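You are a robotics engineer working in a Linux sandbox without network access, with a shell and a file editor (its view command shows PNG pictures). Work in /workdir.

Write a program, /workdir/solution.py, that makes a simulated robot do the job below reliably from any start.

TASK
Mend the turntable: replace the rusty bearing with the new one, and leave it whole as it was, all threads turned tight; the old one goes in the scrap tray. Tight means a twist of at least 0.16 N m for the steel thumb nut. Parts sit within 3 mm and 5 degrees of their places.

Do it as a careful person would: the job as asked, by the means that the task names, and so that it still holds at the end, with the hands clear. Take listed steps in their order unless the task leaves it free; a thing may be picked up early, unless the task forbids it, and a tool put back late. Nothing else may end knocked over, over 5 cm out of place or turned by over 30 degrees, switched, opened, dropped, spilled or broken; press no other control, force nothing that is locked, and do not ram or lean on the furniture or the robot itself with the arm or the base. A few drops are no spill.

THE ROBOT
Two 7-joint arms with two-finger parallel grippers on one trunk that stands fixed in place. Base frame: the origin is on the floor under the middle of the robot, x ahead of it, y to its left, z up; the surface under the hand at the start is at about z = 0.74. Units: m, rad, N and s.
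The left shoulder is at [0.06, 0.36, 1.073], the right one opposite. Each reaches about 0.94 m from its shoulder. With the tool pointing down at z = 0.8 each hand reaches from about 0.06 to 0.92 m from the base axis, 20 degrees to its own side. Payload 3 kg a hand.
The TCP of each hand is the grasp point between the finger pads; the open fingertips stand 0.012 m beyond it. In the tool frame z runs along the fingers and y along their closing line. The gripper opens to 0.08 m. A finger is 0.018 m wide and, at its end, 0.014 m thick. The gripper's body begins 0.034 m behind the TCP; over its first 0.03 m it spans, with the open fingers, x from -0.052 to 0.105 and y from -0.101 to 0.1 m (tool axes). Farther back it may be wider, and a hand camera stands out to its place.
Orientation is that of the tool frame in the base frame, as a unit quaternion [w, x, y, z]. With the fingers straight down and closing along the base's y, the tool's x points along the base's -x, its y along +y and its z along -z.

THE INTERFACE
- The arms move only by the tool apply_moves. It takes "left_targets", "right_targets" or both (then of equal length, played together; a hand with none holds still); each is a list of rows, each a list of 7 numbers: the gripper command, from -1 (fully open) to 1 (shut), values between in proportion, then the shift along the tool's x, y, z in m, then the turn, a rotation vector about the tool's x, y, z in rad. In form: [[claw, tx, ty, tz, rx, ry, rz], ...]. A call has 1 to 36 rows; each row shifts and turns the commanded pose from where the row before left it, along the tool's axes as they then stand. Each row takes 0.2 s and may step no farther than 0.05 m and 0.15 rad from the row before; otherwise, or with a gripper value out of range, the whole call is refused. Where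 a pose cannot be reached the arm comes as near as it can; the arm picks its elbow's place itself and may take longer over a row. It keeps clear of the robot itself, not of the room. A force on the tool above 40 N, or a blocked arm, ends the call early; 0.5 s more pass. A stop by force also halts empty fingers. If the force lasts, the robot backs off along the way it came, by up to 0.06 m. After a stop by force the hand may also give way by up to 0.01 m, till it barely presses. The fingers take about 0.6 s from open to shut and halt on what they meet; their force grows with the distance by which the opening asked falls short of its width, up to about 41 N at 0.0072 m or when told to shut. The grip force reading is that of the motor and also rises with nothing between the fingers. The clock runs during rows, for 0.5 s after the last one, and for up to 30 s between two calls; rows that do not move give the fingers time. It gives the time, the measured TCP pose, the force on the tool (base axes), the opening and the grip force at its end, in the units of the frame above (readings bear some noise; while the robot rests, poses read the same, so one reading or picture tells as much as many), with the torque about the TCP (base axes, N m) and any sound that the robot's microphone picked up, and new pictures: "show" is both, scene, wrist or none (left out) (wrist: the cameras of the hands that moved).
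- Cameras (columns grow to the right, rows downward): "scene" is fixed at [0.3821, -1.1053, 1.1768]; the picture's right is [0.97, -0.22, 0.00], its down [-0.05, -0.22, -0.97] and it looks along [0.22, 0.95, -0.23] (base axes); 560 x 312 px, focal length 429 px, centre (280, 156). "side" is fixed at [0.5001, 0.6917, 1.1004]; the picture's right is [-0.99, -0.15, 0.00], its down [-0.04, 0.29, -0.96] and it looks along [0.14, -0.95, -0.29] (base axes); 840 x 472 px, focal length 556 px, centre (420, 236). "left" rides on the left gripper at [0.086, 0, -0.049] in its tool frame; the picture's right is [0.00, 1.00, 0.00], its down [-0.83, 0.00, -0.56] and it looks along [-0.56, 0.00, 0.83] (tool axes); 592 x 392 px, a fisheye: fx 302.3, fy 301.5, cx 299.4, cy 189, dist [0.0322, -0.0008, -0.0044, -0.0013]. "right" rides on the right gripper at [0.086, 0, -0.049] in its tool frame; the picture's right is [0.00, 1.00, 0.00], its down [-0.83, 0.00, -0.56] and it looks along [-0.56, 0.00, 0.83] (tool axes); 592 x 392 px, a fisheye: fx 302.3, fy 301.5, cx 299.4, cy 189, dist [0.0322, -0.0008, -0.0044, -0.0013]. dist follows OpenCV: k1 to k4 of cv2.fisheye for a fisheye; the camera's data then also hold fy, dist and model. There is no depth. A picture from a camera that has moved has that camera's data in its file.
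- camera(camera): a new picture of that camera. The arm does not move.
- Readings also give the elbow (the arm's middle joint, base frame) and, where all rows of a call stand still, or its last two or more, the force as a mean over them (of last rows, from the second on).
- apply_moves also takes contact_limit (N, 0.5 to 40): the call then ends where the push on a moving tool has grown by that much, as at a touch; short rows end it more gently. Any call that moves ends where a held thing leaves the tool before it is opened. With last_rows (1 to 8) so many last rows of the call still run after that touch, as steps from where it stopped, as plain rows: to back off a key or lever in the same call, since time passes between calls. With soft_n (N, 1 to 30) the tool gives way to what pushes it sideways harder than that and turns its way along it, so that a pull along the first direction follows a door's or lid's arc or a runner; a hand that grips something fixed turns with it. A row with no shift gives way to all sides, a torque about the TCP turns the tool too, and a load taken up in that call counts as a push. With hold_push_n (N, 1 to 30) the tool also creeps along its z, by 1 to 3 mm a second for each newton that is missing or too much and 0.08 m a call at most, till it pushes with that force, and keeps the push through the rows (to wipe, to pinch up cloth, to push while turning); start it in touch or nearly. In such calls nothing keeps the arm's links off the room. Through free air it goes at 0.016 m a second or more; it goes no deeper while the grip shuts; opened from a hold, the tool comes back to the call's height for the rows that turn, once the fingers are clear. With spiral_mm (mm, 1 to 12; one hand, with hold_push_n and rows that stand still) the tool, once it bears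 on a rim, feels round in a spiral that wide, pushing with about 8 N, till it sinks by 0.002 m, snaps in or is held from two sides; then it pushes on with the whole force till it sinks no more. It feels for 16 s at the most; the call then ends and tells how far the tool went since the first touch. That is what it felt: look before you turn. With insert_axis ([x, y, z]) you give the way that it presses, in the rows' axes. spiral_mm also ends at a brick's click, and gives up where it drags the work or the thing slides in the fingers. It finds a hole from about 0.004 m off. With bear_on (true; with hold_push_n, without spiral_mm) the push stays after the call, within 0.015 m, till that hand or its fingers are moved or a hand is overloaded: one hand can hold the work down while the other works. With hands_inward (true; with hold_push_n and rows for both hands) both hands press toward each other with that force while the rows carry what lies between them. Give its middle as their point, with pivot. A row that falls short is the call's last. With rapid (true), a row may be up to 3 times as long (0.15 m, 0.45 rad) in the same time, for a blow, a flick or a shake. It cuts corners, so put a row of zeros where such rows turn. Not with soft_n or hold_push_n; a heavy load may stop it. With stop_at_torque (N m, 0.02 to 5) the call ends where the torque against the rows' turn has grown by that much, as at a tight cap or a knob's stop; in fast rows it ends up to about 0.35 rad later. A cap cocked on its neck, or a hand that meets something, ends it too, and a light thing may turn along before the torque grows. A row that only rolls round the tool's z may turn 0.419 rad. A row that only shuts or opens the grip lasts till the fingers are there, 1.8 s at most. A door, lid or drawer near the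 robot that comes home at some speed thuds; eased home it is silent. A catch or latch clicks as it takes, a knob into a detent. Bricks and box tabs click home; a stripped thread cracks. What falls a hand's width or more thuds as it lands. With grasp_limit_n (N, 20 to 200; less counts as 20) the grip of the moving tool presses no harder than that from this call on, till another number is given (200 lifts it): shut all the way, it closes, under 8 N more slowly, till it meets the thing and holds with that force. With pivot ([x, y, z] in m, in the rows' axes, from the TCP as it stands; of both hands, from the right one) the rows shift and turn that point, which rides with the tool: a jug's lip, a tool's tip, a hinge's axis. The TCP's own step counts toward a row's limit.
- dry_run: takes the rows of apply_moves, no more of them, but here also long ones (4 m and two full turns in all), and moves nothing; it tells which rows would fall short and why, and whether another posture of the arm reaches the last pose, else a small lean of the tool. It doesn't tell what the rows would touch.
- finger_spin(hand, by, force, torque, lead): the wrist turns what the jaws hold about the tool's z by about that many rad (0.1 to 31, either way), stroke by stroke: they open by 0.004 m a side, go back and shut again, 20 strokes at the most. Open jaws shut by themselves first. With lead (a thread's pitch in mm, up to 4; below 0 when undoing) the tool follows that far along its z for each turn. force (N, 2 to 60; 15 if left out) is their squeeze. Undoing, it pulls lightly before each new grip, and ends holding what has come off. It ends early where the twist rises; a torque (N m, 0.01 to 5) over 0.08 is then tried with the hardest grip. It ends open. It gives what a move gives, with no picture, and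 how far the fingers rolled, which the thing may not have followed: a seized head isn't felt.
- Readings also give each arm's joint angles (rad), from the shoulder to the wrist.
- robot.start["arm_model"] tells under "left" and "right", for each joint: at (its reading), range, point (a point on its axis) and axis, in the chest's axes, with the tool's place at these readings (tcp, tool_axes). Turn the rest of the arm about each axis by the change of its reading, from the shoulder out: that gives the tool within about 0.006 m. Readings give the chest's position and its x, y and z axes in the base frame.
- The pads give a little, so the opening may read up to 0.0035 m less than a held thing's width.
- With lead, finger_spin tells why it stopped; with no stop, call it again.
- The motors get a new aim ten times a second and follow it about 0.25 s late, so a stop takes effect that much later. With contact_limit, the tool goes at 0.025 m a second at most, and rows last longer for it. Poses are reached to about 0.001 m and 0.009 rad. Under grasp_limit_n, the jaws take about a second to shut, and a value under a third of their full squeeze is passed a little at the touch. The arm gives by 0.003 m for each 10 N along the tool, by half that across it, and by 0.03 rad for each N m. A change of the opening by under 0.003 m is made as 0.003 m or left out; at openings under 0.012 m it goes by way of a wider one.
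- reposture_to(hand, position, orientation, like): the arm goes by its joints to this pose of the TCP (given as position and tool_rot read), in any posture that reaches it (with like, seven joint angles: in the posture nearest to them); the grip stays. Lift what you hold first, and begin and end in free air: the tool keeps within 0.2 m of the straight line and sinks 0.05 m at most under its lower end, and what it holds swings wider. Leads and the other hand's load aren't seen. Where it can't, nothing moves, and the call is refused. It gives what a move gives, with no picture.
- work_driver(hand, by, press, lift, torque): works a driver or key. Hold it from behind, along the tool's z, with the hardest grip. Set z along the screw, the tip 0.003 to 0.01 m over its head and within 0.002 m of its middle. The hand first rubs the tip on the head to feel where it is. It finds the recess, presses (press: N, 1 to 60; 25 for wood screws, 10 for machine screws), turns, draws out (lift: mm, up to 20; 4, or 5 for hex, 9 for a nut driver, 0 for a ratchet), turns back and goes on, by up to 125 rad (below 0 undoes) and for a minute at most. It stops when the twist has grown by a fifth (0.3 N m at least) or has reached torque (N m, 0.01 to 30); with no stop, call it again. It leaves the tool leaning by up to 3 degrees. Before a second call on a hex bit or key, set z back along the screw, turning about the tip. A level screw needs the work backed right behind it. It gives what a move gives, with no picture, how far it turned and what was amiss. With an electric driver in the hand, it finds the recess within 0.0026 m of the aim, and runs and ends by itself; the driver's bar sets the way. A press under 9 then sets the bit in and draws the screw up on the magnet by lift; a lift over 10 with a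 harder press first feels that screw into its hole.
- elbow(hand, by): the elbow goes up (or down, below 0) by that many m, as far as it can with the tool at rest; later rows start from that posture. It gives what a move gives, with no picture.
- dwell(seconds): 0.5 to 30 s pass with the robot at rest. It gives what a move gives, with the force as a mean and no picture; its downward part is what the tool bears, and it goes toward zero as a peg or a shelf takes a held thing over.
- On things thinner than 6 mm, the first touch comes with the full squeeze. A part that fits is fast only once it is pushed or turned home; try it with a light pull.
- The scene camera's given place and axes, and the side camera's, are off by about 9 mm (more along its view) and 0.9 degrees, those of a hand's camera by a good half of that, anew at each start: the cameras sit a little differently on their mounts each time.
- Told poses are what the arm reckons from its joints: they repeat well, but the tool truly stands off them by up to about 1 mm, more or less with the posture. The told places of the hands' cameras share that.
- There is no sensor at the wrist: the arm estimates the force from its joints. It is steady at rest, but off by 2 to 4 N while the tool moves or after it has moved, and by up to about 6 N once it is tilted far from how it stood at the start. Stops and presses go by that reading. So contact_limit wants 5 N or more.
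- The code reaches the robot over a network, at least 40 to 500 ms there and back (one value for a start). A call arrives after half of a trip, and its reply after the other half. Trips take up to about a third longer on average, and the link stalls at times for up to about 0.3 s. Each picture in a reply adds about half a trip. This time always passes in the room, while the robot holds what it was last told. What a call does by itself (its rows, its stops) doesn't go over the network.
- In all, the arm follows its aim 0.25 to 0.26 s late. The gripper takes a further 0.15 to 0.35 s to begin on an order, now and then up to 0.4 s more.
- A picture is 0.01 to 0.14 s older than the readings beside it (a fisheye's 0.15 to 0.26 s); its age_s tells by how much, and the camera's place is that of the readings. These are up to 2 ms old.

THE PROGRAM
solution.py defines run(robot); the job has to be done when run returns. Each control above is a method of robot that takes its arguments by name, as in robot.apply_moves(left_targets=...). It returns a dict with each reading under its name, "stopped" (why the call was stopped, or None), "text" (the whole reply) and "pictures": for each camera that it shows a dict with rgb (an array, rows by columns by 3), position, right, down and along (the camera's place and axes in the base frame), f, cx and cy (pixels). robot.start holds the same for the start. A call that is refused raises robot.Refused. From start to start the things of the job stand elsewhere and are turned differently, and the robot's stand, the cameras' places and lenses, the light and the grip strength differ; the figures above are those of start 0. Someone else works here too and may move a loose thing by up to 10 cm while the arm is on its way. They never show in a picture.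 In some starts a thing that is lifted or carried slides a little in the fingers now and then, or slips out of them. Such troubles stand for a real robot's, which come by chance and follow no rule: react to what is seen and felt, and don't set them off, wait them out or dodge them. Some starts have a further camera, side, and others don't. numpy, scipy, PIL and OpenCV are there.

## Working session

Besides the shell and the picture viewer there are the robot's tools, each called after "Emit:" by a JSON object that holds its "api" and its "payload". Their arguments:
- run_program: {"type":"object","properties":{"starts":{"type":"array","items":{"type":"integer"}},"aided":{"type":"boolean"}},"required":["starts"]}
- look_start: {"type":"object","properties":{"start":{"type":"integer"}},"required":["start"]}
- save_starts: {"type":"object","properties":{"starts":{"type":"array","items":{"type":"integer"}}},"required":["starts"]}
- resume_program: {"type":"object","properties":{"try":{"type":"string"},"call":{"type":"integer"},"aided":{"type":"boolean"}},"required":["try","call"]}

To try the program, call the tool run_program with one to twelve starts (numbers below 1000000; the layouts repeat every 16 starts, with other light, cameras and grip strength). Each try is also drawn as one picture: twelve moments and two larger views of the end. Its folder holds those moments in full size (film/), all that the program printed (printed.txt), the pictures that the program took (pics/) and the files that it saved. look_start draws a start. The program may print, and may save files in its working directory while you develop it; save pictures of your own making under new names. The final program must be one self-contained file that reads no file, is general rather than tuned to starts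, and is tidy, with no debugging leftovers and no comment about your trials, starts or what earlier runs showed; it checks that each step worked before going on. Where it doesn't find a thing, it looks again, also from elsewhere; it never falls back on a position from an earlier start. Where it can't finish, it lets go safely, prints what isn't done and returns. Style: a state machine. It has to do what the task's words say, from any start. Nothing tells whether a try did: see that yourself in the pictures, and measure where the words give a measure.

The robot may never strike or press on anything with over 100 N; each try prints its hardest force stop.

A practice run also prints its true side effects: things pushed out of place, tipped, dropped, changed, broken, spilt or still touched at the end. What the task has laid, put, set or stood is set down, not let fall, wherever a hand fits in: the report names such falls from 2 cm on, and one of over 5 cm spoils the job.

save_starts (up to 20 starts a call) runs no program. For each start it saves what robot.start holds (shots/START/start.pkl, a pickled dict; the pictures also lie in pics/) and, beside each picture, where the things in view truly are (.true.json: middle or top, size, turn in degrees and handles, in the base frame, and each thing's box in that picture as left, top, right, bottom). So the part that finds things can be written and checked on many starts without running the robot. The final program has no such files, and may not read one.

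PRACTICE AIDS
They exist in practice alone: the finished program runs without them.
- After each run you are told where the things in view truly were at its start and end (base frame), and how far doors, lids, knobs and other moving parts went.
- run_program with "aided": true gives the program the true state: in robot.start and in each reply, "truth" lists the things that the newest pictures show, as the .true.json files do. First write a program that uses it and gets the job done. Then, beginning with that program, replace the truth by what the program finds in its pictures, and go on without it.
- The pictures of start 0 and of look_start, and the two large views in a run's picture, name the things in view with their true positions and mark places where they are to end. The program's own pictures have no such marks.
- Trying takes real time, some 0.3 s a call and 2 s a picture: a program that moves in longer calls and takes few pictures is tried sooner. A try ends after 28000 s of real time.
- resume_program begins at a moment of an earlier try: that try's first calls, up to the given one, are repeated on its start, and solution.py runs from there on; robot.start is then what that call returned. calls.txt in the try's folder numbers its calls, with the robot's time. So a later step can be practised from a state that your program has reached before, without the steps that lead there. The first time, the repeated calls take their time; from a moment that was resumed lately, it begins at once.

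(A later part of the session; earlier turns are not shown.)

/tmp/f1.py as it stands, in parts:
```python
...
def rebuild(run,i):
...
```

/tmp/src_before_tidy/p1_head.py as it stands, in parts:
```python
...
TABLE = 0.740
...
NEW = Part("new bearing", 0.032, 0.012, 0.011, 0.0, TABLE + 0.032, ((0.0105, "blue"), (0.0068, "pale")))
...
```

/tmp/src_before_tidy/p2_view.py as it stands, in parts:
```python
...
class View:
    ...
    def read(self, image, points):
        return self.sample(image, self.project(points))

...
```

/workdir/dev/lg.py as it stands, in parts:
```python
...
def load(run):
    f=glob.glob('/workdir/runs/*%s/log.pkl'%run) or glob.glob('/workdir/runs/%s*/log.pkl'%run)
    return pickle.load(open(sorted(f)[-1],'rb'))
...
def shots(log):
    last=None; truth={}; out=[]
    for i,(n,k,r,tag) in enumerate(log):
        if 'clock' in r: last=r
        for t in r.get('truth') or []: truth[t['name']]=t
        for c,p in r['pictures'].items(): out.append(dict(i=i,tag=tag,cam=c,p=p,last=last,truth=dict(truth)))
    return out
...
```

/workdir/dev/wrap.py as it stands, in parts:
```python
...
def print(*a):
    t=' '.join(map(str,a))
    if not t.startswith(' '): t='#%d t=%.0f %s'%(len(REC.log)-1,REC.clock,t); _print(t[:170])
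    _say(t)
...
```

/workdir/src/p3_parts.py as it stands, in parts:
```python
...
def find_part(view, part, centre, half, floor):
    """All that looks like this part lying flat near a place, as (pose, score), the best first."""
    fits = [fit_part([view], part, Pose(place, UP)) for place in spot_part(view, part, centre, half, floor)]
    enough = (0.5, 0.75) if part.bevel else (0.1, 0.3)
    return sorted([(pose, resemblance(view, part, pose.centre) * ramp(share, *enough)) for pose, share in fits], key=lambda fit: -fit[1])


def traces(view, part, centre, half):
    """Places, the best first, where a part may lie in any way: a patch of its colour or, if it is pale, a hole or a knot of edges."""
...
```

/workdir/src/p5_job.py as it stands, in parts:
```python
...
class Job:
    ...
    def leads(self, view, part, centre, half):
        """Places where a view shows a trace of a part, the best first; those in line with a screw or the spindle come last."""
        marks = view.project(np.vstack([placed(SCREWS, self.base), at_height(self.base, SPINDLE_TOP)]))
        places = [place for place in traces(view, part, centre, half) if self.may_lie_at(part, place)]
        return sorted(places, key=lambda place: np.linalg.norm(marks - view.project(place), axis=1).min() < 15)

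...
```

Emit:
{"api": "run_program", "payload": {"starts": [182,183,184,185,186,187,188,189,190,191], "aided": true}}

```text
start 182: the program ran to its end; ended at 712 s after 377 calls; force stops 0; side effects: none; picture: runs/038_start182/film.png
truly, at the start (base frame, m): turntable base middle [0.633, 0.053, 0.802], turned -49.0 degrees; new bearing middle [0.661, 0.266, 0.75], turned -127.0 degrees; black index disc middle [0.633, 0.053, 0.791], turned -49.0 degrees; brass sleeve middle [0.633, 0.053, 0.807], turned -49.0 degrees; white platter middle [0.633, 0.053, 0.822], turned -49.0 degrees; blue collar middle [0.633, 0.053, 0.833], turned -49.0 degrees; steel thumb nut middle [0.633, 0.053, 0.847], turned -49.0 degrees; red dust cap middle [0.633, 0.053, 0.863], turned -49.0 degrees; rusty bearing middle [0.633, 0.053, 0.778], turned -49.0 degrees; turn scrap top [0.712, -0.095, 0.744], turned -75.0 degrees; folded teal t-shirt middle [0.555, -0.314, 0.771], turned -89.0 degrees; folded teal t-shirt middle [0.565, -0.31, 0.75], turned -91.0 degrees; trophy middle [0.715, -0.24, 0.766], turned -90.0 degrees; scrap tray middle [0.712, -0.095, 0.748], turned -75.0 degrees; spares tray middle [0.661, 0.266, 0.748], turned -127.0 degrees; medal middle [0.785, -0.24, 0.749], turned -86.0 degrees
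truly, at the end (base frame, m): turntable base middle [0.633, 0.053, 0.802], turned -49.0 degrees; new bearing middle [0.633, 0.053, 0.778], turned -128.0 degrees; black index disc middle [0.632, 0.053, 0.791], turned -44.0 degrees; brass sleeve middle [0.632, 0.053, 0.807], turned -49.0 degrees; white platter middle [0.632, 0.054, 0.822], turned -49.0 degrees; blue collar middle [0.632, 0.053, 0.833], turned -44.0 degrees; steel thumb nut middle [0.633, 0.053, 0.847], turned -163.0 degrees; red dust cap middle [0.633, 0.053, 0.863], turned -49.0 degrees; rusty bearing middle [0.713, -0.095, 0.75], turned -83.0 degrees; turn scrap top [0.712, -0.095, 0.744], turned -75.0 degrees; red oil dropper middle [0.503, 0.6, 0.771], turned -90.0 degrees; blue dropper cap middle [0.452, 0.6, 0.751], turned -90.0 degrees; yellow tension key middle [0.555, 0.6, 0.763], turned -90.0 degrees; cube care case middle [0.58, 0.45, 0.752], turned -90.0 degrees; folded teal t-shirt middle [0.555, -0.314, 0.771], turned -89.0 degrees; green tin lid middle [0.613, 0.6, 0.745], turned -90.0 degrees
#137 t=272 induced: brass sleeve believed 76 mm off
#144 t=289 induced: black index disc goes 22 mm from it
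#149 t=298 Setback in 'park': something lies where the black index disc is to go
#155 t=313 Looking for the black index disc.
#187 t=374 Setback in 'fetch': the held part slipped out of the fingers
#188 t=375 Looking for the new bearing.
#353 t=670 The nut has taken 0.32 N m and is down tight.
#377 t=712 The turntable is mended.

start 183: the program ran to its end; ended at 712 s after 341 calls; force stops 0; side effects: none; picture: runs/038_start183/film.png
truly, at the start (base frame, m): turntable base middle [0.599, 0.123, 0.802], turned -105.0 degrees; new bearing middle [0.65, 0.339, 0.75], turned -87.0 degrees; black index disc middle [0.599, 0.123, 0.791], turned -105.0 degrees; brass sleeve middle [0.599, 0.123, 0.807], turned -105.0 degrees; white platter middle [0.599, 0.123, 0.822], turned -105.0 degrees; blue collar middle [0.599, 0.123, 0.833], turned -105.0 degrees; steel thumb nut middle [0.599, 0.123, 0.847], turned -105.0 degrees; red dust cap middle [0.599, 0.123, 0.863], turned -105.0 degrees; rusty bearing middle [0.599, 0.123, 0.778], turned -105.0 degrees; turn scrap top [0.671, -0.046, 0.744], turned -110.0 degrees; spares tray middle [0.65, 0.339, 0.748], turned -87.0 degrees; trophy middle [0.665, -0.19, 0.766], turned -90.0 degrees; cube care case middle [0.53, 0.5, 0.752], turned -90.0 degrees; folded teal t-shirt middle [0.505, -0.264, 0.771], turned -89.0 degrees; medal middle [0.735, -0.19, 0.749], turned -86.0 degrees; gift box middle [0.715, -0.3, 0.76], turned -90.0 degrees
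truly, at the end (base frame, m): turntable base middle [0.599, 0.123, 0.802], turned -105.0 degrees; new bearing middle [0.667, 0.335, 0.76], turned -114.0 degrees; black index disc middle [0.48, 0.023, 0.747], turned -117.0 degrees; brass sleeve middle [0.549, 0.034, 0.749], turned -87.0 degrees; white platter middle [0.496, 0.252, 0.746], turned -95.0 degrees; blue collar middle [0.531, 0.211, 0.745], turned -129.0 degrees; steel thumb nut middle [0.499, 0.092, 0.747], turned 144.0 degrees; red dust cap middle [0.52, 0.143, 0.748], turned -136.0 degrees; rusty bearing middle [0.672, -0.047, 0.75], turned -115.0 degrees; turn scrap top [0.671, -0.047, 0.744], turned -110.0 degrees; red oil dropper middle [0.453, 0.65, 0.771], turned -90.0 degrees; cube care case middle [0.53, 0.5, 0.752], turned -90.0 degrees; blue dropper cap middle [0.402, 0.65, 0.751], turned -90.0 degrees; yellow tension key middle [0.505, 0.65, 0.763], turned -90.0 degrees; green tin lid middle [0.563, 0.65, 0.745], turned -90.0 degrees; big cube core middle [0.57, -0.695, 0.779], turned -90.0 degrees
#111 t=227 induced: blue collar believed 93 mm off
#118 t=242 induced: white platter goes 50 mm from it
#176 t=358 Setback in 'fetch': the held part slipped out of the fingers
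#177 t=360 Looking for the new bearing.
#189 t=384 Looking for the new bearing.
#203 t=413 Looking for the new bearing.
#217 t=443 Looking for the new bearing.
#231 t=473 Looking for the new bearing.
#245 t=503 Looking for the new bearing.
#259 t=533 Looking for the new bearing.
#273 t=563 Looking for the new bearing.
#287 t=594 Looking for the new bearing.
#301 t=624 Looking for the new bearing.
#315 t=655 Looking for the new bearing.
#329 t=685 Looking for the new bearing.
#341 t=712 Not done: fit the new bearing, fit the black index disc, fit the brass sleeve, fit the white platter, fit the blue collar, fit the steel thumb nut, fit the red

start 184: the program ran to its end; ended at 690 s after 383 calls; force stops 0; side effects: none; picture: runs/038_start184/film.png
truly, at the start (base frame, m): turntable base middle [0.551, 0.101, 0.802], turned -115.0 degrees; new bearing middle [0.775, 0.182, 0.75], turned -123.0 degrees; black index disc middle [0.551, 0.101, 0.791], turned -115.0 degrees; brass sleeve middle [0.551, 0.101, 0.807], turned -115.0 degrees; white platter middle [0.551, 0.101, 0.822], turned -115.0 degrees; blue collar middle [0.551, 0.101, 0.833], turned -115.0 degrees; steel thumb nut middle [0.551, 0.101, 0.847], turned -115.0 degrees; red dust cap middle [0.551, 0.101, 0.863], turned -115.0 degrees; rusty bearing middle [0.551, 0.101, 0.778], turned -115.0 degrees; turn scrap top [0.713, -0.043, 0.744], turned -77.0 degrees; trophy middle [0.765, -0.24, 0.766], turned -90.0 degrees; scrap tray middle [0.713, -0.043, 0.748], turned -77.0 degrees; folded teal t-shirt middle [0.605, -0.315, 0.771], turned -89.0 degrees; folded teal t-shirt middle [0.615, -0.311, 0.75], turned -91.0 degrees; medal middle [0.835, -0.24, 0.749], turned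 -86.0 degrees; cube care case middle [0.63, 0.45, 0.752], turned -90.0 degrees
truly, at the end (base frame, m): turntable base middle [0.551, 0.101, 0.802], turned -115.0 degrees; new bearing middle [0.552, 0.101, 0.778], turned -136.0 degrees; black index disc middle [0.551, 0.101, 0.791], turned -115.0 degrees; brass sleeve middle [0.551, 0.1, 0.807], turned -9.0 degrees; white platter middle [0.552, 0.101, 0.822], turned -113.0 degrees; blue collar middle [0.551, 0.101, 0.833], turned -114.0 degrees; steel thumb nut middle [0.551, 0.101, 0.847], turned 140.0 degrees; red dust cap middle [0.551, 0.101, 0.863], turned -101.0 degrees; rusty bearing middle [0.714, -0.043, 0.75], turned -118.0 degrees; turn scrap top [0.713, -0.043, 0.744], turned -77.0 degrees; blue dropper cap middle [0.502, 0.6, 0.751], turned -90.0 degrees; red oil dropper middle [0.553, 0.6, 0.771], turned -90.0 degrees; yellow tension key middle [0.605, 0.6, 0.763], turned -90.0 degrees; cube care case middle [0.63, 0.45, 0.752], turned -90.0 degrees
#124 t=231 induced: white platter believed 77 mm off
#131 t=246 induced: brass sleeve goes 46 mm from it
#208 t=377 Setback in 'fetch': the fingers met something on the way down to the brass sleeve
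#222 t=422 Looking for the brass sleeve.
#360 t=655 The nut has taken 0.41 N m and is down tight.
#383 t=690 The turntable is mended.

start 185: the program ran to its end; ended at 675 s after 368 calls; force stops 0; side effects: none; picture: runs/038_start185/film.png
truly, at the start (base frame, m): turntable base middle [0.543, -0.043, 0.802], turned -90.0 degrees; new bearing middle [0.521, 0.151, 0.75], turned -103.0 degrees; black index disc middle [0.543, -0.043, 0.791], turned -90.0 degrees; brass sleeve middle [0.543, -0.043, 0.807], turned -90.0 degrees; white platter middle [0.543, -0.043, 0.822], turned -90.0 degrees; blue collar middle [0.543, -0.043, 0.833], turned -90.0 degrees; steel thumb nut middle [0.543, -0.043, 0.847], turned -90.0 degrees; red dust cap middle [0.543, -0.043, 0.863], turned -90.0 degrees; rusty bearing middle [0.543, -0.043, 0.778], turned -90.0 degrees; turn scrap top [0.532, -0.167, 0.744], turned -91.0 degrees; trophy middle [0.615, -0.34, 0.766], turned -90.0 degrees; folded teal t-shirt middle [0.455, -0.415, 0.771], turned -89.0 degrees; medal middle [0.685, -0.34, 0.749], turned -86.0 degrees; folded teal t-shirt middle [0.465, -0.411, 0.75], turned -91.0 degrees; gift box middle [0.665, -0.45, 0.76], turned -90.0 degrees; spares tray middle [0.521, 0.151, 0.748], turned -103.0 degrees
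truly, at the end (base frame, m): turntable base middle [0.543, -0.043, 0.802], turned -90.0 degrees; new bearing middle [0.544, -0.044, 0.778], turned -132.0 degrees; black index disc middle [0.544, -0.043, 0.791], turned -90.0 degrees; brass sleeve middle [0.544, -0.044, 0.807], turned -92.0 degrees; white platter middle [0.543, -0.044, 0.822], turned -90.0 degrees; blue collar middle [0.544, -0.043, 0.833], turned -90.0 degrees; steel thumb nut middle [0.543, -0.043, 0.847], turned -167.0 degrees; red dust cap middle [0.543, -0.043, 0.863], turned -91.0 degrees; rusty bearing middle [0.532, -0.167, 0.75], turned 19.0 degrees; turn scrap top [0.532, -0.167, 0.744], turned -91.0 degrees; red oil dropper middle [0.403, 0.5, 0.771], turned -90.0 degrees; yellow tension key middle [0.455, 0.5, 0.763], turned -90.0 degrees; folded teal t-shirt middle [0.455, -0.415, 0.771], turned -89.0 degrees; blue dropper cap middle [0.352, 0.5, 0.751], turned -90.0 degrees; green tin lid middle [0.513, 0.5, 0.745], turned -90.0 degrees; folded teal t-shirt middle [0.465, -0.411, 0.75], turned -91.0 degrees
#127 t=243 induced: white platter believed 92 mm off
#134 t=258 induced: brass sleeve goes 16 mm from it
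#139 t=266 Setback in 'park': something lies where the brass sleeve is to go
#145 t=281 Looking for the brass sleeve.
#344 t=636 The nut has taken 0.39 N m and is down tight.
#368 t=674 The turntable is mended.

start 186: the program ran to its end; ended at 629 s after 367 calls; force stops 0; side effects: none; picture: runs/038_start186/film.png
truly, at the start (base frame, m): turntable base middle [0.605, 0.114, 0.802], turned -115.0 degrees; new bearing middle [0.636, 0.323, 0.75], turned -76.0 degrees; black index disc middle [0.605, 0.114, 0.791], turned -115.0 degrees; brass sleeve middle [0.605, 0.114, 0.807], turned -115.0 degrees; white platter middle [0.605, 0.114, 0.822], turned -115.0 degrees; blue collar middle [0.605, 0.114, 0.833], turned -115.0 degrees; steel thumb nut middle [0.605, 0.114, 0.847], turned -115.0 degrees; red dust cap middle [0.605, 0.114, 0.863], turned -115.0 degrees; rusty bearing middle [0.605, 0.114, 0.778], turned -115.0 degrees; turn scrap top [0.568, -0.059, 0.744], turned -85.0 degrees; spares tray middle [0.636, 0.323, 0.748], turned -76.0 degrees; cube care case middle [0.53, 0.5, 0.752], turned -90.0 degrees; folded teal t-shirt middle [0.505, -0.264, 0.771], turned -89.0 degrees; scrap tray middle [0.568, -0.059, 0.748], turned -85.0 degrees; folded teal t-shirt middle [0.515, -0.26, 0.75], turned -91.0 degrees; trophy middle [0.665, -0.19, 0.766], turned -90.0 degrees
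truly, at the end (base frame, m): turntable base middle [0.605, 0.114, 0.802], turned -115.0 degrees; new bearing middle [0.606, 0.115, 0.778], turned -97.0 degrees; black index disc middle [0.606, 0.114, 0.791], turned -123.0 degrees; brass sleeve middle [0.606, 0.114, 0.807], turned -122.0 degrees; white platter middle [0.606, 0.114, 0.822], turned -130.0 degrees; blue collar middle [0.606, 0.114, 0.833], turned -113.0 degrees; steel thumb nut middle [0.605, 0.114, 0.847], turned 148.0 degrees; red dust cap middle [0.605, 0.114, 0.863], turned -116.0 degrees; rusty bearing middle [0.567, -0.059, 0.75], turned -159.0 degrees; turn scrap top [0.568, -0.059, 0.744], turned -85.0 degrees; red oil dropper middle [0.453, 0.65, 0.771], turned -90.0 degrees; cube care case middle [0.53, 0.5, 0.752], turned -90.0 degrees; blue dropper cap middle [0.402, 0.65, 0.751], turned -90.0 degrees; yellow tension key middle [0.505, 0.65, 0.763], turned -90.0 degrees; green tin lid middle [0.563, 0.65, 0.745], turned -90.0 degrees; big cube core middle [0.57, -0.695, 0.779], turned -90.0 degrees
#129 t=237 Setback in 'take_off': the held part slipped out of the fingers
#144 t=261 induced: brass sleeve believed 64 mm off
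#151 t=276 induced: black index disc goes 26 mm from it
#156 t=284 Setback in 'park': something lies where the black index disc is to go
#162 t=300 Looking for the black index disc.
#344 t=593 The nut has taken 0.50 N m and is down tight.
#367 t=629 The turntable is mended.

start 187: the program ran to its end; ended at 659 s after 425 calls; force stops 0; side effects: none; picture: runs/038_start187/film.png
truly, at the start (base frame, m): turntable base middle [0.758, 0.083, 0.802], turned -59.0 degrees; new bearing middle [0.694, 0.236, 0.75], turned -68.0 degrees; black index disc middle [0.758, 0.083, 0.791], turned -59.0 degrees; brass sleeve middle [0.758, 0.083, 0.807], turned -59.0 degrees; white platter middle [0.758, 0.083, 0.822], turned -59.0 degrees; blue collar middle [0.758, 0.083, 0.833], turned -59.0 degrees; steel thumb nut middle [0.758, 0.083, 0.847], turned -59.0 degrees; red dust cap middle [0.758, 0.083, 0.863], turned -59.0 degrees; rusty bearing middle [0.758, 0.083, 0.778], turned -59.0 degrees; turn scrap top [0.686, -0.107, 0.744], turned -63.0 degrees; folded teal t-shirt middle [0.605, -0.315, 0.771], turned -89.0 degrees; trophy middle [0.765, -0.24, 0.766], turned -90.0 degrees; scrap tray middle [0.686, -0.107, 0.748], turned -63.0 degrees; folded teal t-shirt middle [0.615, -0.311, 0.75], turned -91.0 degrees; spares tray middle [0.694, 0.236, 0.748], turned -68.0 degrees; medal middle [0.835, -0.24, 0.749], turned -86.0 degrees
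truly, at the end (base frame, m): turntable base middle [0.758, 0.083, 0.802], turned -59.0 degrees; new bearing middle [0.758, 0.083, 0.778], turned 27.0 degrees; black index disc middle [0.758, 0.083, 0.791], turned -60.0 degrees; brass sleeve middle [0.758, 0.083, 0.807], turned -60.0 degrees; white platter middle [0.758, 0.083, 0.822], turned -59.0 degrees; blue collar middle [0.758, 0.083, 0.833], turned -45.0 degrees; steel thumb nut middle [0.758, 0.083, 0.847], turned -164.0 degrees; red dust cap middle [0.758, 0.083, 0.863], turned -59.0 degrees; rusty bearing middle [0.686, -0.107, 0.75], turned -103.0 degrees; turn scrap top [0.686, -0.107, 0.744], turned -63.0 degrees; red oil dropper middle [0.553, 0.6, 0.771], turned -90.0 degrees; yellow tension key middle [0.605, 0.6, 0.763], turned -90.0 degrees; cube care case middle [0.63, 0.45, 0.752], turned -90.0 degrees
#137 t=237 induced: brass sleeve believed 89 mm off
#144 t=252 induced: black index disc goes 20 mm from it
#149 t=258 Setback in 'park': something lies where the black index disc is to go
#155 t=272 Looking for the black index disc.
#217 t=371 Looking for the brass sleeve.
#401 t=624 The nut has taken 0.44 N m and is down tight.
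#425 t=659 The turntable is mended.

start 188: the program ran to its end; ended at 682 s after 363 calls; force stops 0; side effects: none; picture: runs/038_start188/film.png
truly, at the start (base frame, m): turntable base middle [0.701, 0.004, 0.802], turned -73.0 degrees; new bearing middle [0.7, 0.158, 0.75], turned -69.0 degrees; black index disc middle [0.701, 0.004, 0.791], turned -73.0 degrees; brass sleeve middle [0.701, 0.004, 0.807], turned -73.0 degrees; white platter middle [0.701, 0.004, 0.822], turned -73.0 degrees; blue collar middle [0.701, 0.004, 0.833], turned -73.0 degrees; steel thumb nut middle [0.701, 0.004, 0.847], turned -73.0 degrees; red dust cap middle [0.701, 0.004, 0.863], turned -73.0 degrees; rusty bearing middle [0.701, 0.004, 0.778], turned -73.0 degrees; turn scrap top [0.661, -0.146, 0.744], turned -116.0 degrees; folded teal t-shirt middle [0.605, -0.364, 0.771], turned -89.0 degrees; folded teal t-shirt middle [0.615, -0.36, 0.75], turned -91.0 degrees; scrap tray middle [0.661, -0.146, 0.748], turned -116.0 degrees; trophy middle [0.765, -0.29, 0.766], turned -90.0 degrees; cube care case middle [0.63, 0.4, 0.752], turned -90.0 degrees; spares tray middle [0.7, 0.158, 0.748], turned -69.0 degrees
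truly, at the end (base frame, m): turntable base middle [0.701, 0.004, 0.802], turned -73.0 degrees; new bearing middle [0.701, 0.004, 0.778], turned -80.0 degrees; black index disc middle [0.701, 0.004, 0.791], turned -72.0 degrees; brass sleeve middle [0.7, 0.004, 0.807], turned -83.0 degrees; white platter middle [0.701, 0.004, 0.822], turned -73.0 degrees; blue collar middle [0.701, 0.003, 0.833], turned -73.0 degrees; steel thumb nut middle [0.701, 0.004, 0.847], turned 175.0 degrees; red dust cap middle [0.701, 0.004, 0.863], turned -73.0 degrees; rusty bearing middle [0.661, -0.146, 0.75], turned -98.0 degrees; turn scrap top [0.661, -0.146, 0.744], turned -116.0 degrees; red oil dropper middle [0.553, 0.55, 0.771], turned -90.0 degrees; yellow tension key middle [0.605, 0.55, 0.763], turned -90.0 degrees; folded teal t-shirt middle [0.605, -0.364, 0.771], turned -89.0 degrees; cube care case middle [0.63, 0.4, 0.752], turned -90.0 degrees
#111 t=219 induced: blue collar believed 96 mm off
#118 t=234 induced: white platter goes 19 mm from it
#123 t=242 Setback in 'park': something lies where the white platter is to go
#129 t=258 Looking for the white platter.
#339 t=640 The nut has taken 0.41 N m and is down tight.
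#363 t=681 The turntable is mended.

start 189: the program ran to its end; ended at 636 s after 375 calls; force stops 0; side effects: none; picture: runs/038_start189/film.png
truly, at the start (base frame, m): turntable base middle [0.767, -0.048, 0.802], turned -67.0 degrees; new bearing middle [0.656, 0.195, 0.75], turned -75.0 degrees; black index disc middle [0.767, -0.048, 0.791], turned -67.0 degrees; brass sleeve middle [0.767, -0.048, 0.807], turned -67.0 degrees; white platter middle [0.767, -0.048, 0.822], turned -67.0 degrees; blue collar middle [0.767, -0.048, 0.833], turned -67.0 degrees; steel thumb nut middle [0.767, -0.048, 0.847], turned -67.0 degrees; red dust cap middle [0.767, -0.048, 0.863], turned -67.0 degrees; rusty bearing middle [0.767, -0.048, 0.778], turned -67.0 degrees; turn scrap top [0.616, -0.14, 0.744], turned -111.0 degrees; spares tray middle [0.656, 0.195, 0.748], turned -75.0 degrees; trophy middle [0.665, -0.29, 0.766], turned -90.0 degrees; folded teal t-shirt middle [0.505, -0.365, 0.771], turned -89.0 degrees; folded teal t-shirt middle [0.515, -0.361, 0.75], turned -91.0 degrees; gift box middle [0.715, -0.4, 0.76], turned -90.0 degrees; medal middle [0.735, -0.29, 0.749], turned -86.0 degrees
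truly, at the end (base frame, m): turntable base middle [0.767, -0.048, 0.802], turned -67.0 degrees; new bearing middle [0.767, -0.049, 0.778], turned 146.0 degrees; black index disc middle [0.767, -0.049, 0.791], turned -67.0 degrees; brass sleeve middle [0.767, -0.049, 0.807], turned -57.0 degrees; white platter middle [0.767, -0.048, 0.822], turned -67.0 degrees; blue collar middle [0.767, -0.048, 0.833], turned -67.0 degrees; steel thumb nut middle [0.767, -0.048, 0.847], turned -172.0 degrees; red dust cap middle [0.767, -0.048, 0.863], turned -67.0 degrees; rusty bearing middle [0.617, -0.141, 0.75], turned -69.0 degrees; turn scrap top [0.616, -0.14, 0.744], turned -111.0 degrees; red oil dropper middle [0.453, 0.55, 0.771], turned -90.0 degrees; blue dropper cap middle [0.402, 0.55, 0.751], turned -90.0 degrees; yellow tension key middle [0.505, 0.55, 0.763], turned -90.0 degrees; folded teal t-shirt middle [0.505, -0.365, 0.771], turned -89.0 degrees; cube care case middle [0.53, 0.4, 0.752], turned -90.0 degrees; green tin lid middle [0.563, 0.55, 0.745], turned -90.0 degrees
#140 t=253 induced: brass sleeve believed 88 mm off
#147 t=268 induced: black index disc goes 14 mm from it
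#152 t=275 Setback in 'park': something lies where the black index disc is to go
#158 t=288 Looking for the black index disc.
#351 t=598 The nut has taken 0.48 N m and is down tight.
#375 t=636 The turntable is mended.

start 190: the program ran to its end; ended at 1009 s after 451 calls; force stops 0; side effects: none; picture: runs/038_start190/film.png
truly, at the start (base frame, m): turntable base middle [0.788, -0.017, 0.802], turned -75.0 degrees; new bearing middle [0.769, 0.139, 0.75], turned -115.0 degrees; black index disc middle [0.788, -0.017, 0.791], turned -75.0 degrees; brass sleeve middle [0.788, -0.017, 0.807], turned -75.0 degrees; white platter middle [0.788, -0.017, 0.822], turned -75.0 degrees; blue collar middle [0.788, -0.017, 0.833], turned -75.0 degrees; steel thumb nut middle [0.788, -0.017, 0.847], turned -75.0 degrees; red dust cap middle [0.788, -0.017, 0.863], turned -75.0 degrees; rusty bearing middle [0.788, -0.017, 0.778], turned -75.0 degrees; turn scrap top [0.706, -0.187, 0.744], turned -103.0 degrees; scrap tray middle [0.706, -0.187, 0.748], turned -103.0 degrees; folded teal t-shirt middle [0.655, -0.414, 0.771], turned -89.0 degrees; folded teal t-shirt middle [0.665, -0.41, 0.75], turned -91.0 degrees; cube care case middle [0.68, 0.35, 0.752], turned -90.0 degrees; trophy middle [0.815, -0.34, 0.766], turned -90.0 degrees; spares tray middle [0.769, 0.139, 0.748], turned -115.0 degrees
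truly, at the end (base frame, m): turntable base middle [0.788, -0.017, 0.802], turned -75.0 degrees; new bearing middle [0.789, -0.017, 0.778], turned -153.0 degrees; black index disc middle [0.789, -0.016, 0.791], turned -75.0 degrees; brass sleeve middle [0.789, -0.016, 0.807], turned -76.0 degrees; white platter middle [0.789, -0.017, 0.822], turned -79.0 degrees; blue collar middle [0.789, -0.016, 0.833], turned -76.0 degrees; steel thumb nut middle [0.788, -0.017, 0.847], turned 104.0 degrees; red dust cap middle [0.788, -0.017, 0.863], turned -75.0 degrees; rusty bearing middle [0.706, -0.188, 0.75], turned -85.0 degrees; turn scrap top [0.706, -0.187, 0.744], turned -103.0 degrees; blue dropper cap middle [0.552, 0.5, 0.751], turned -90.0 degrees; red oil dropper middle [0.603, 0.5, 0.771], turned -90.0 degrees; yellow tension key middle [0.655, 0.5, 0.763], turned -90.0 degrees; folded teal t-shirt middle [0.655, -0.414, 0.771], turned -89.0 degrees
#133 t=347 induced: steel thumb nut believed 85 mm off
#140 t=362 induced: blue collar goes 14 mm from it
#145 t=371 Setback in 'park': something lies where the blue collar is to go
#151 t=386 Looking for the blue collar.
#427 t=967 The nut has taken 0.31 N m and is down tight.
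#451 t=1008 The turntable is mended.

start 191: the program ran to its end; ended at 629 s after 358 calls; force stops 0; side effects: none; picture: runs/038_start191/film.png
truly, at the start (base frame, m): turntable base middle [0.736, 0.056, 0.802], turned -117.0 degrees; new bearing middle [0.685, 0.195, 0.75], turned -90.0 degrees; black index disc middle [0.736, 0.056, 0.791], turned -117.0 degrees; brass sleeve middle [0.736, 0.056, 0.807], turned -117.0 degrees; white platter middle [0.736, 0.056, 0.822], turned -117.0 degrees; blue collar middle [0.736, 0.056, 0.833], turned -117.0 degrees; steel thumb nut middle [0.736, 0.056, 0.847], turned -117.0 degrees; red dust cap middle [0.736, 0.056, 0.863], turned -117.0 degrees; rusty bearing middle [0.736, 0.056, 0.778], turned -117.0 degrees; turn scrap top [0.701, -0.14, 0.744], turned -105.0 degrees; folded teal t-shirt middle [0.555, -0.364, 0.771], turned -89.0 degrees; folded teal t-shirt middle [0.565, -0.36, 0.75], turned -91.0 degrees; spares tray middle [0.685, 0.195, 0.748], turned -90.0 degrees; cube care case middle [0.58, 0.4, 0.752], turned -90.0 degrees; trophy middle [0.715, -0.29, 0.766], turned -90.0 degrees; scrap tray middle [0.701, -0.14, 0.748], turned -105.0 degrees
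truly, at the end (base frame, m): turntable base middle [0.736, 0.056, 0.802], turned -117.0 degrees; new bearing middle [0.737, 0.056, 0.778], turned -70.0 degrees; black index disc middle [0.737, 0.056, 0.791], turned -120.0 degrees; brass sleeve middle [0.736, 0.056, 0.807], turned -122.0 degrees; white platter middle [0.737, 0.056, 0.822], turned 16.0 degrees; blue collar middle [0.737, 0.056, 0.833], turned -119.0 degrees; steel thumb nut middle [0.736, 0.056, 0.847], turned 140.0 degrees; red dust cap middle [0.736, 0.056, 0.863], turned -131.0 degrees; rusty bearing middle [0.701, -0.14, 0.75], turned -147.0 degrees; turn scrap top [0.701, -0.14, 0.744], turned -105.0 degrees; red oil dropper middle [0.503, 0.55, 0.771], turned -90.0 degrees; blue dropper cap middle [0.452, 0.55, 0.751], turned -90.0 degrees; yellow tension key middle [0.555, 0.55, 0.763], turned -90.0 degrees; folded teal t-shirt middle [0.555, -0.364, 0.771], turned -89.0 degrees; cube care case middle [0.58, 0.4, 0.752], turned -90.0 degrees; green tin lid middle [0.613, 0.55, 0.745], turned -90.0 degrees
#98 t=184 induced: steel thumb nut believed 63 mm off
#105 t=196 induced: blue collar goes 19 mm from it
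#110 t=203 Setback in 'park': something lies where the blue collar is to go
#116 t=217 Looking for the blue collar.
#334 t=591 The nut has taken 0.35 N m and is down tight.
#358 t=629 The turntable is mended.
```

```bash
cd /workdir; tail -n +4 runs/038_start183/notes.txt | cut -c1-200 | sed -n 1,40p; cat /tmp/tl.py; python3 /tmp/tl.py 038_start183 "new bearing" 170 232 | cut -c1-170 | head -40
```

```text
     down white platter 6.6
     room new bearing left 4.2
       #176 t=358 fetch/lift_to/move/play ['stopped in row 5 (left hand): the held thing left the tool; the commanded pose is now the measured one']
#176 t=358 Setback in 'fetch': the held part slipped out of the fingers
#177 t=360 Looking for the new bearing.
     fallen new bearing [0.528 0.211 0.747] 11 0.71
        truly [0.667, 0.335, 0.76] 90
     room new bearing left 4.2
     seen new bearing 0.0
#189 t=384 Looking for the new bearing.
     fallen new bearing [0.528 0.21  0.748] 13 0.72
        truly [0.667, 0.335, 0.76] 90
     room new bearing left 4.2
     seen new bearing 0.0
     seen new bearing 0.0
#203 t=413 Looking for the new bearing.
     fallen new bearing [0.53  0.211 0.747] 11 0.7
        truly [0.667, 0.335, 0.76] 90
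     room new bearing left 4.2
     seen new bearing 0.0
     seen new bearing 0.0
#217 t=443 Looking for the new bearing.
     fallen new bearing [0.528 0.211 0.747] 8 0.71
        truly [0.667, 0.335, 0.76] 90
     room new bearing left 4.2
     seen new bearing 0.0
     seen new bearing 0.0
#231 t=473 Looking for the new bearing.
     fallen new bearing [0.529 0.21  0.747] 9 0.73
        truly [0.667, 0.335, 0.76] 90
     room new bearing left 4.2
     seen new bearing 0.0
#245 t=503 Looking for the new bearing.
     fallen new bearing [0.528 0.211 0.747] 12 0.73
        truly [0.667, 0.335, 0.76] 90
     room new bearing left 4.2
     seen new bearing 0.0
     seen new bearing 0.0
#259 t=533 Looking for the new bearing.
     fallen new bearing [0.528 0.211 0.748] 17 0.69
import sys; sys.path.insert(0,'/workdir/dev')
from lg import *
log=load(sys.argv[1]); name=sys.argv[2]; a=int(sys.argv[3]) if len(sys.argv)>3 else 0; b=int(sys.argv[4]) if len(sys.argv)>4 else 9999
last=None
for i,(n,k,r,tag) in enumerate(log):
    for t in r.get('truth') or []:
        if name in t['name']:
            cur=np.r_[t['centre'],t.get('tilt',0)/3000]
            if (last is None or np.abs(cur-last).max()>0.0015) and a<=i<=b:
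                h=[x for x in ('left','right') if x+'_targets' in k]
                print(i,tag[:50],t['centre'],t.get('tilt'),h and np.round(r[h[0]+'_position'],3), r.get('job',{}).get('held'))
            last=cur
176 fetch/lift_to/move/play [0.667, 0.334, 0.76] 89 [0.647 0.338 0.892] new bearing
```

```bash
cd /workdir && python3 - <<'EOF'
import pickle
log=pickle.load(open('runs/038_start183/log.pkl','rb'))
for i in range(168,218):
    n,k,e,tag=log[i]
    print(i,n,tag,[round(x,3) for x in e.get('left_position',[])],round(e.get('left_opening',0),4),(e.get('stopped') or '')[:40])
EOF
```

```text
168 apply_moves fetch/travel/lift_to/move/play [0.67, -0.047, 0.891] 0.0445 
169 apply_moves fetch/travel/move/play [0.647, 0.341, 0.892] 0.0445 
170 camera fetch [] 0 
171 apply_moves fetch/move/play [0.648, 0.338, 0.798] 0.0445 
172 camera fetch [] 0 
173 apply_moves fetch/move/play [0.647, 0.338, 0.782] 0.0445 
174 apply_moves fetch/close_on/ease_to/feel_to/lift_to/move/play [0.648, 0.338, 0.762] 0.0445 
175 apply_moves fetch/close_on/shut_on/grip/play [0.648, 0.338, 0.763] 0.0308 
176 apply_moves fetch/lift_to/move/play [0.647, 0.338, 0.892] 0.0039 stopped in row 5 (left hand): the held t
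177 apply_moves regroup/back_off/let_go/grip/play [0.647, 0.338, 0.891] 0.0445 
178 apply_moves search/look_down_on/travel/move/play [0.605, 0.269, 0.972] 0.0801 
179 camera search/look_down_on [] 0 
180 apply_moves search/sight_fallen/sight_fallen/look_down_on/travel/move/play [0.389, 0.205, 0.892] 0.0801 
181 camera search/sight_fallen/sight_fallen/look_down_on [] 0 
182 apply_moves search/sight_fallen/sight_fallen/look_down_on/travel/move/play [0.512, 0.071, 0.891] 0.0801 
183 camera search/sight_fallen/sight_fallen/look_down_on [] 0 
184 apply_moves search/sight_fallen/sight_fallen/look_down_on/travel/move/play [0.531, 0.213, 0.893] 0.0801 
185 camera search/sight_fallen/sight_fallen/look_down_on [] 0 
186 apply_moves fetch/travel/move/play [0.531, 0.212, 0.922] 0.05 
187 apply_moves fetch/travel/move/play [0.531, 0.213, 0.922] 0.05 
188 apply_moves fetch/travel/move/play [0.529, 0.211, 0.892] 0.05 
189 camera fetch [] 0 
190 apply_moves search/look_down_on/travel/move/play [0.528, 0.211, 0.922] 0.0801 
191 apply_moves search/look_down_on/travel/move/play [0.528, 0.21, 0.922] 0.0801 
192 apply_moves search/look_down_on/travel/move/play [0.469, 0.157, 0.972] 0.0801 
193 camera search/look_down_on [] 0 
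194 apply_moves search/sight_fallen/sight_fallen/look_down_on/travel/move/play [0.386, 0.203, 0.892] 0.0801 
195 camera search/sight_fallen/sight_fallen/look_down_on [] 0 
196 apply_moves search/sight_fallen/sight_fallen/look_down_on/travel/move/play [0.507, 0.07, 0.892] 0.0801 
197 camera search/sight_fallen/sight_fallen/look_down_on [] 0 
198 apply_moves search/sight_fallen/sight_fallen/look_down_on/travel/move/play [0.528, 0.211, 0.892] 0.0801 
199 camera search/sight_fallen/sight_fallen/look_down_on [] 0 
200 apply_moves fetch/travel/move/play [0.528, 0.211, 0.922] 0.05 
201 apply_moves fetch/travel/move/play [0.528, 0.211, 0.922] 0.05 
202 apply_moves fetch/travel/move/play [0.528, 0.211, 0.892] 0.05 
203 camera fetch [] 0 
204 apply_moves search/look_down_on/travel/move/play [0.528, 0.21, 0.922] 0.0801 
205 apply_moves search/look_down_on/travel/move/play [0.528, 0.21, 0.922] 0.0801 
206 apply_moves search/look_down_on/travel/move/play [0.469, 0.156, 0.973] 0.0801 
207 camera search/look_down_on [] 0 
208 apply_moves search/sight_fallen/sight_fallen/look_down_on/travel/move/play [0.386, 0.203, 0.892] 0.0801 
209 camera search/sight_fallen/sight_fallen/look_down_on [] 0 
210 apply_moves search/sight_fallen/sight_fallen/look_down_on/travel/move/play [0.508, 0.071, 0.892] 0.0801 
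211 camera search/sight_fallen/sight_fallen/look_down_on [] 0 
212 apply_moves search/sight_fallen/sight_fallen/look_down_on/travel/move/play [0.528, 0.211, 0.892] 0.0801 
213 camera search/sight_fallen/sight_fallen/look_down_on [] 0 
214 apply_moves fetch/travel/move/play [0.528, 0.211, 0.922] 0.05 
215 apply_moves fetch/travel/move/play [0.528, 0.211, 0.922] 0.05 
216 apply_moves fetch/travel/move/play [0.531, 0.211, 0.892] 0.05 
217 camera fetch [] 0 
```

```bash
cd /workdir && cat > /tmp/t2.py <<'EOF'
import sys; sys.argv=sys.argv[:1]
exec(open('/tmp/f1.py').read())
job,log=rebuild('038_start183',179); j=log[179][2]['job']
S={s['i']:s for s in shots(log)}
ims=[]
for i,c,half in ((179,np.array([0.647,0.338]),0.2),(193,np.array([0.528,0.21]),0.2)):
    v=sv(S[i],j['mount']['left'])
    print(i,[(p.centre.round(3),round(s,2)) for p,s in find_part(v,NEW,c,half,TABLE)])
    print('  leads',[p.round(3)[:2] for p in job.leads(v,NEW,c,half)], 'all traces',[p.round(3)[:2] for p in traces(v,NEW,c,half)])
    ims.append(cv2.imdecode(log[i][2]['pictures']['left']['png'],1))
cv2.imwrite('/workdir/v/a.png',np.hstack(ims))
EOF
python3 /tmp/t2.py; grep -l "fallen new bearing" runs/*/notes.txt | while read f; do echo $f; grep -A1 "fallen new bearing" $f | paste - - | head -3; done 2>/dev/null | cut -c1-140 | head -40
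```

```text
179 [(array([0.53, 0.21, 0.75]), np.float64(0.0))]
  leads [array([0.53, 0.21])] all traces [array([0.53, 0.21]), array([0.45, 0.53])]
193 [(array([0.53, 0.21, 0.75]), np.float64(0.0))]
  leads [array([0.53, 0.21])] all traces [array([0.53, 0.21])]
runs/023_start9/notes.txt
     fallen new bearing [ 0.609 -0.41   0.784] 76 0.38	        truly [0.521, 0.151, 0.75] 0
     fallen new bearing [0.52  0.152 0.751] 2 0.88	        truly [0.521, 0.151, 0.75] 0
runs/024_start12/notes.txt
     fallen new bearing [0.682 0.129 0.752] 3 0.82	        truly [0.682, 0.128, 0.75] 0
runs/025_start12/notes.txt
     fallen new bearing [0.701 0.16  0.752] 3 0.85	        truly [0.701, 0.16, 0.75] 0 [0.701, 0.158, 0.748]
runs/025_start2/notes.txt
     fallen new bearing [0.712 0.239 0.752] 3 0.84	        truly [0.713, 0.241, 0.75] 0 [0.714, 0.243, 0.748]
runs/025_start5/notes.txt
     fallen new bearing [0.683 0.152 0.752] 7 0.83	        truly [0.684, 0.153, 0.75] 0 [0.682, 0.151, 0.748]
runs/025_start9/notes.txt
     fallen new bearing [0.522 0.15  0.751] 2 0.84	        truly [0.523, 0.152, 0.75] 0 [0.521, 0.15, 0.748]
runs/026_start12/notes.txt
     fallen new bearing [0.671 0.173 0.752] 4 0.85	        truly [0.671, 0.173, 0.75] 0 [0.673, 0.172, 0.748]
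--	     fallen new bearing [0.604 0.025 0.748] 2 0.75
        truly [0.604, 0.025, 0.746] 0 [0.673, 0.172, 0.748]	
runs/026_start2/notes.txt
     fallen new bearing [0.685 0.233 0.752] 3 0.84	        truly [0.686, 0.234, 0.75] 0 [0.699, 0.239, 0.748]
runs/027_start12/notes.txt
     fallen new bearing [0.593 0.019 0.748] 1 0.75	        truly [0.592, 0.019, 0.746] 0 in tray 0.091 -0.152
--	     fallen new bearing [0.715 0.19  0.753] 2 0.83
        truly [0.715, 0.19, 0.75] 0 in tray -0.024 0.025	--
runs/027_start2/notes.txt
     fallen new bearing [0.697 0.275 0.753] 3 0.84	        truly [0.699, 0.276, 0.75] 0 in tray -0.025 -0.026
--	     fallen new bearing [0.697 0.275 0.752] 2 0.84
        truly [0.699, 0.276, 0.75] 0 in tray -0.025 -0.026	--
runs/027_start9/notes.txt
     fallen new bearing [0.503 0.182 0.751] 3 0.81	        truly [0.504, 0.181, 0.75] 0 in tray -0.022 -0.022
--	     fallen new bearing [0.503 0.182 0.752] 1 0.81
        truly [0.504, 0.181, 0.75] 0 in tray -0.022 -0.022	--
runs/030_start206/notes.txt
     fallen new bearing [0.769 0.13  0.752] 2 0.86	     room new bearing left 2.9
runs/033_start127/notes.txt
     fallen new bearing [ 0.61  -0.095  0.747] 2 0.69	        truly [0.61, -0.095, 0.746] 0
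runs/033_start133/notes.txt
     fallen new bearing [0.68  0.153 0.752] 1 0.87	        truly [0.681, 0.152, 0.75] 0
runs/035_start166/notes.txt
     fallen new bearing [0.662 0.263 0.751] 0 0.83	        truly [0.661, 0.264, 0.75] 0
runs/035_start169/notes.txt
```

View /workdir/v/a.png

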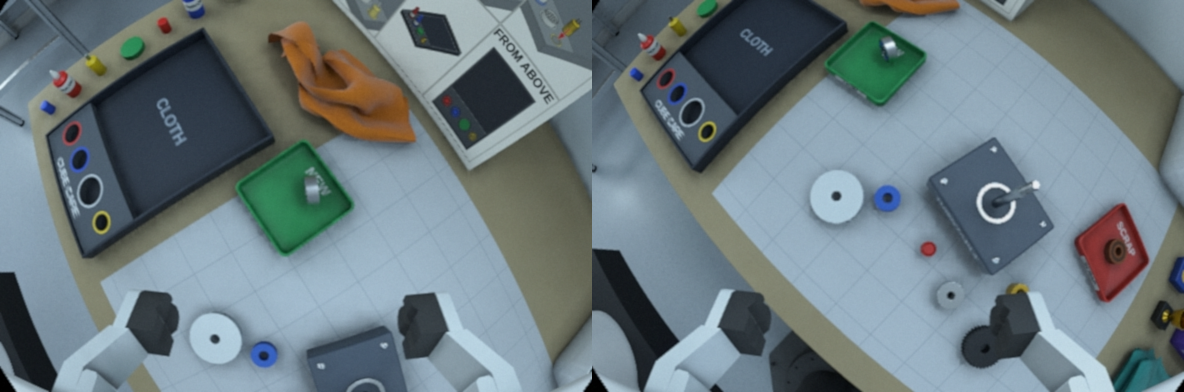

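```bash
cd /workdir && ls dev; grep -l "log.pkl\|load(" dev/e*.py; cat > /tmp/t3.py <<'EOF'
import sys; sys.argv=sys.argv[:1]
exec(open('/tmp/f1.py').read())
job,log=rebuild('038_start183',179); j=log[179][2]['job']
S={s['i']:s for s in shots(log)}
P2=NEW._replace(rings=NEW.rings[::-1])
for i,c,half in ((179,np.array([0.647,0.338]),0.2),(193,np.array([0.528,0.21]),0.2),(170,np.array([0.647,0.338]),0.2)):
    v=sv(S[i],j['mount']['left'])
    print(i,'  leads',[p.round(3)[:2] for p in job.leads(v,P2,c,half)])
EOF
python3 /tmp/t3.py; grep -h -A1 "fallen new bearing" runs/*/notes.txt | grep truly | awk '{print $2,$3,$4,$5}' | sort | uniq -c | sort -k5 -n | tail -8;  grep -h -A1 "fallen rusty" runs/*/notes.txt | grep truly | awk '{print $2,$3,$4,$5}' | sort | uniq -c | sort -k5 -n | tail -4
```

```text
a1.py
drops.py
ds.py
e1.py
e10.py
e11.py
e12.py
e13.py
e14.py
e15.py
e2.py
e3.py
e4.py
e5.py
e6.py
e7.py
e8.py
e9.py
final_candidate_037.py
geo.py
kin.py
leant.py
lg.py
lib.py
mont.py
nudge.py
nutend.py
off.py
rim.py
show.py
slide.py
wrap.py
179   leads [array([0.67, 0.35]), array([0.53, 0.23]), array([0.65, 0.15])]
193   leads [array([0.67, 0.34]), array([0.51, 0.22]), array([0.52, 0.23]), array([0.64, 0.01]), array([0.66, 0.16]), array([0.63, 0.06]), array([0.65, 0.1 ]), array([0.55, 0.08])]
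170   leads [array([0.65, 0.34])]
      2 [0.504, 0.182, 0.75] 0
      2 [0.521, 0.151, 0.75] 0
      2 [0.718, 0.192, 0.75] 0
      2 [0.719, 0.191, 0.75] 0
      4 [0.504, 0.181, 0.75] 0
     14 [0.699, 0.276, 0.75] 0
     12 [0.667, 0.335, 0.76] 90
      1 [0.751, 0.202, 0.746] 180
      1 [0.67, -0.106, 0.75] 0
      1 [0.671, -0.107, 0.75] 0
      1 [0.708, -0.139, 0.75] 0
      1 [0.713, -0.042, 0.75] 0
```

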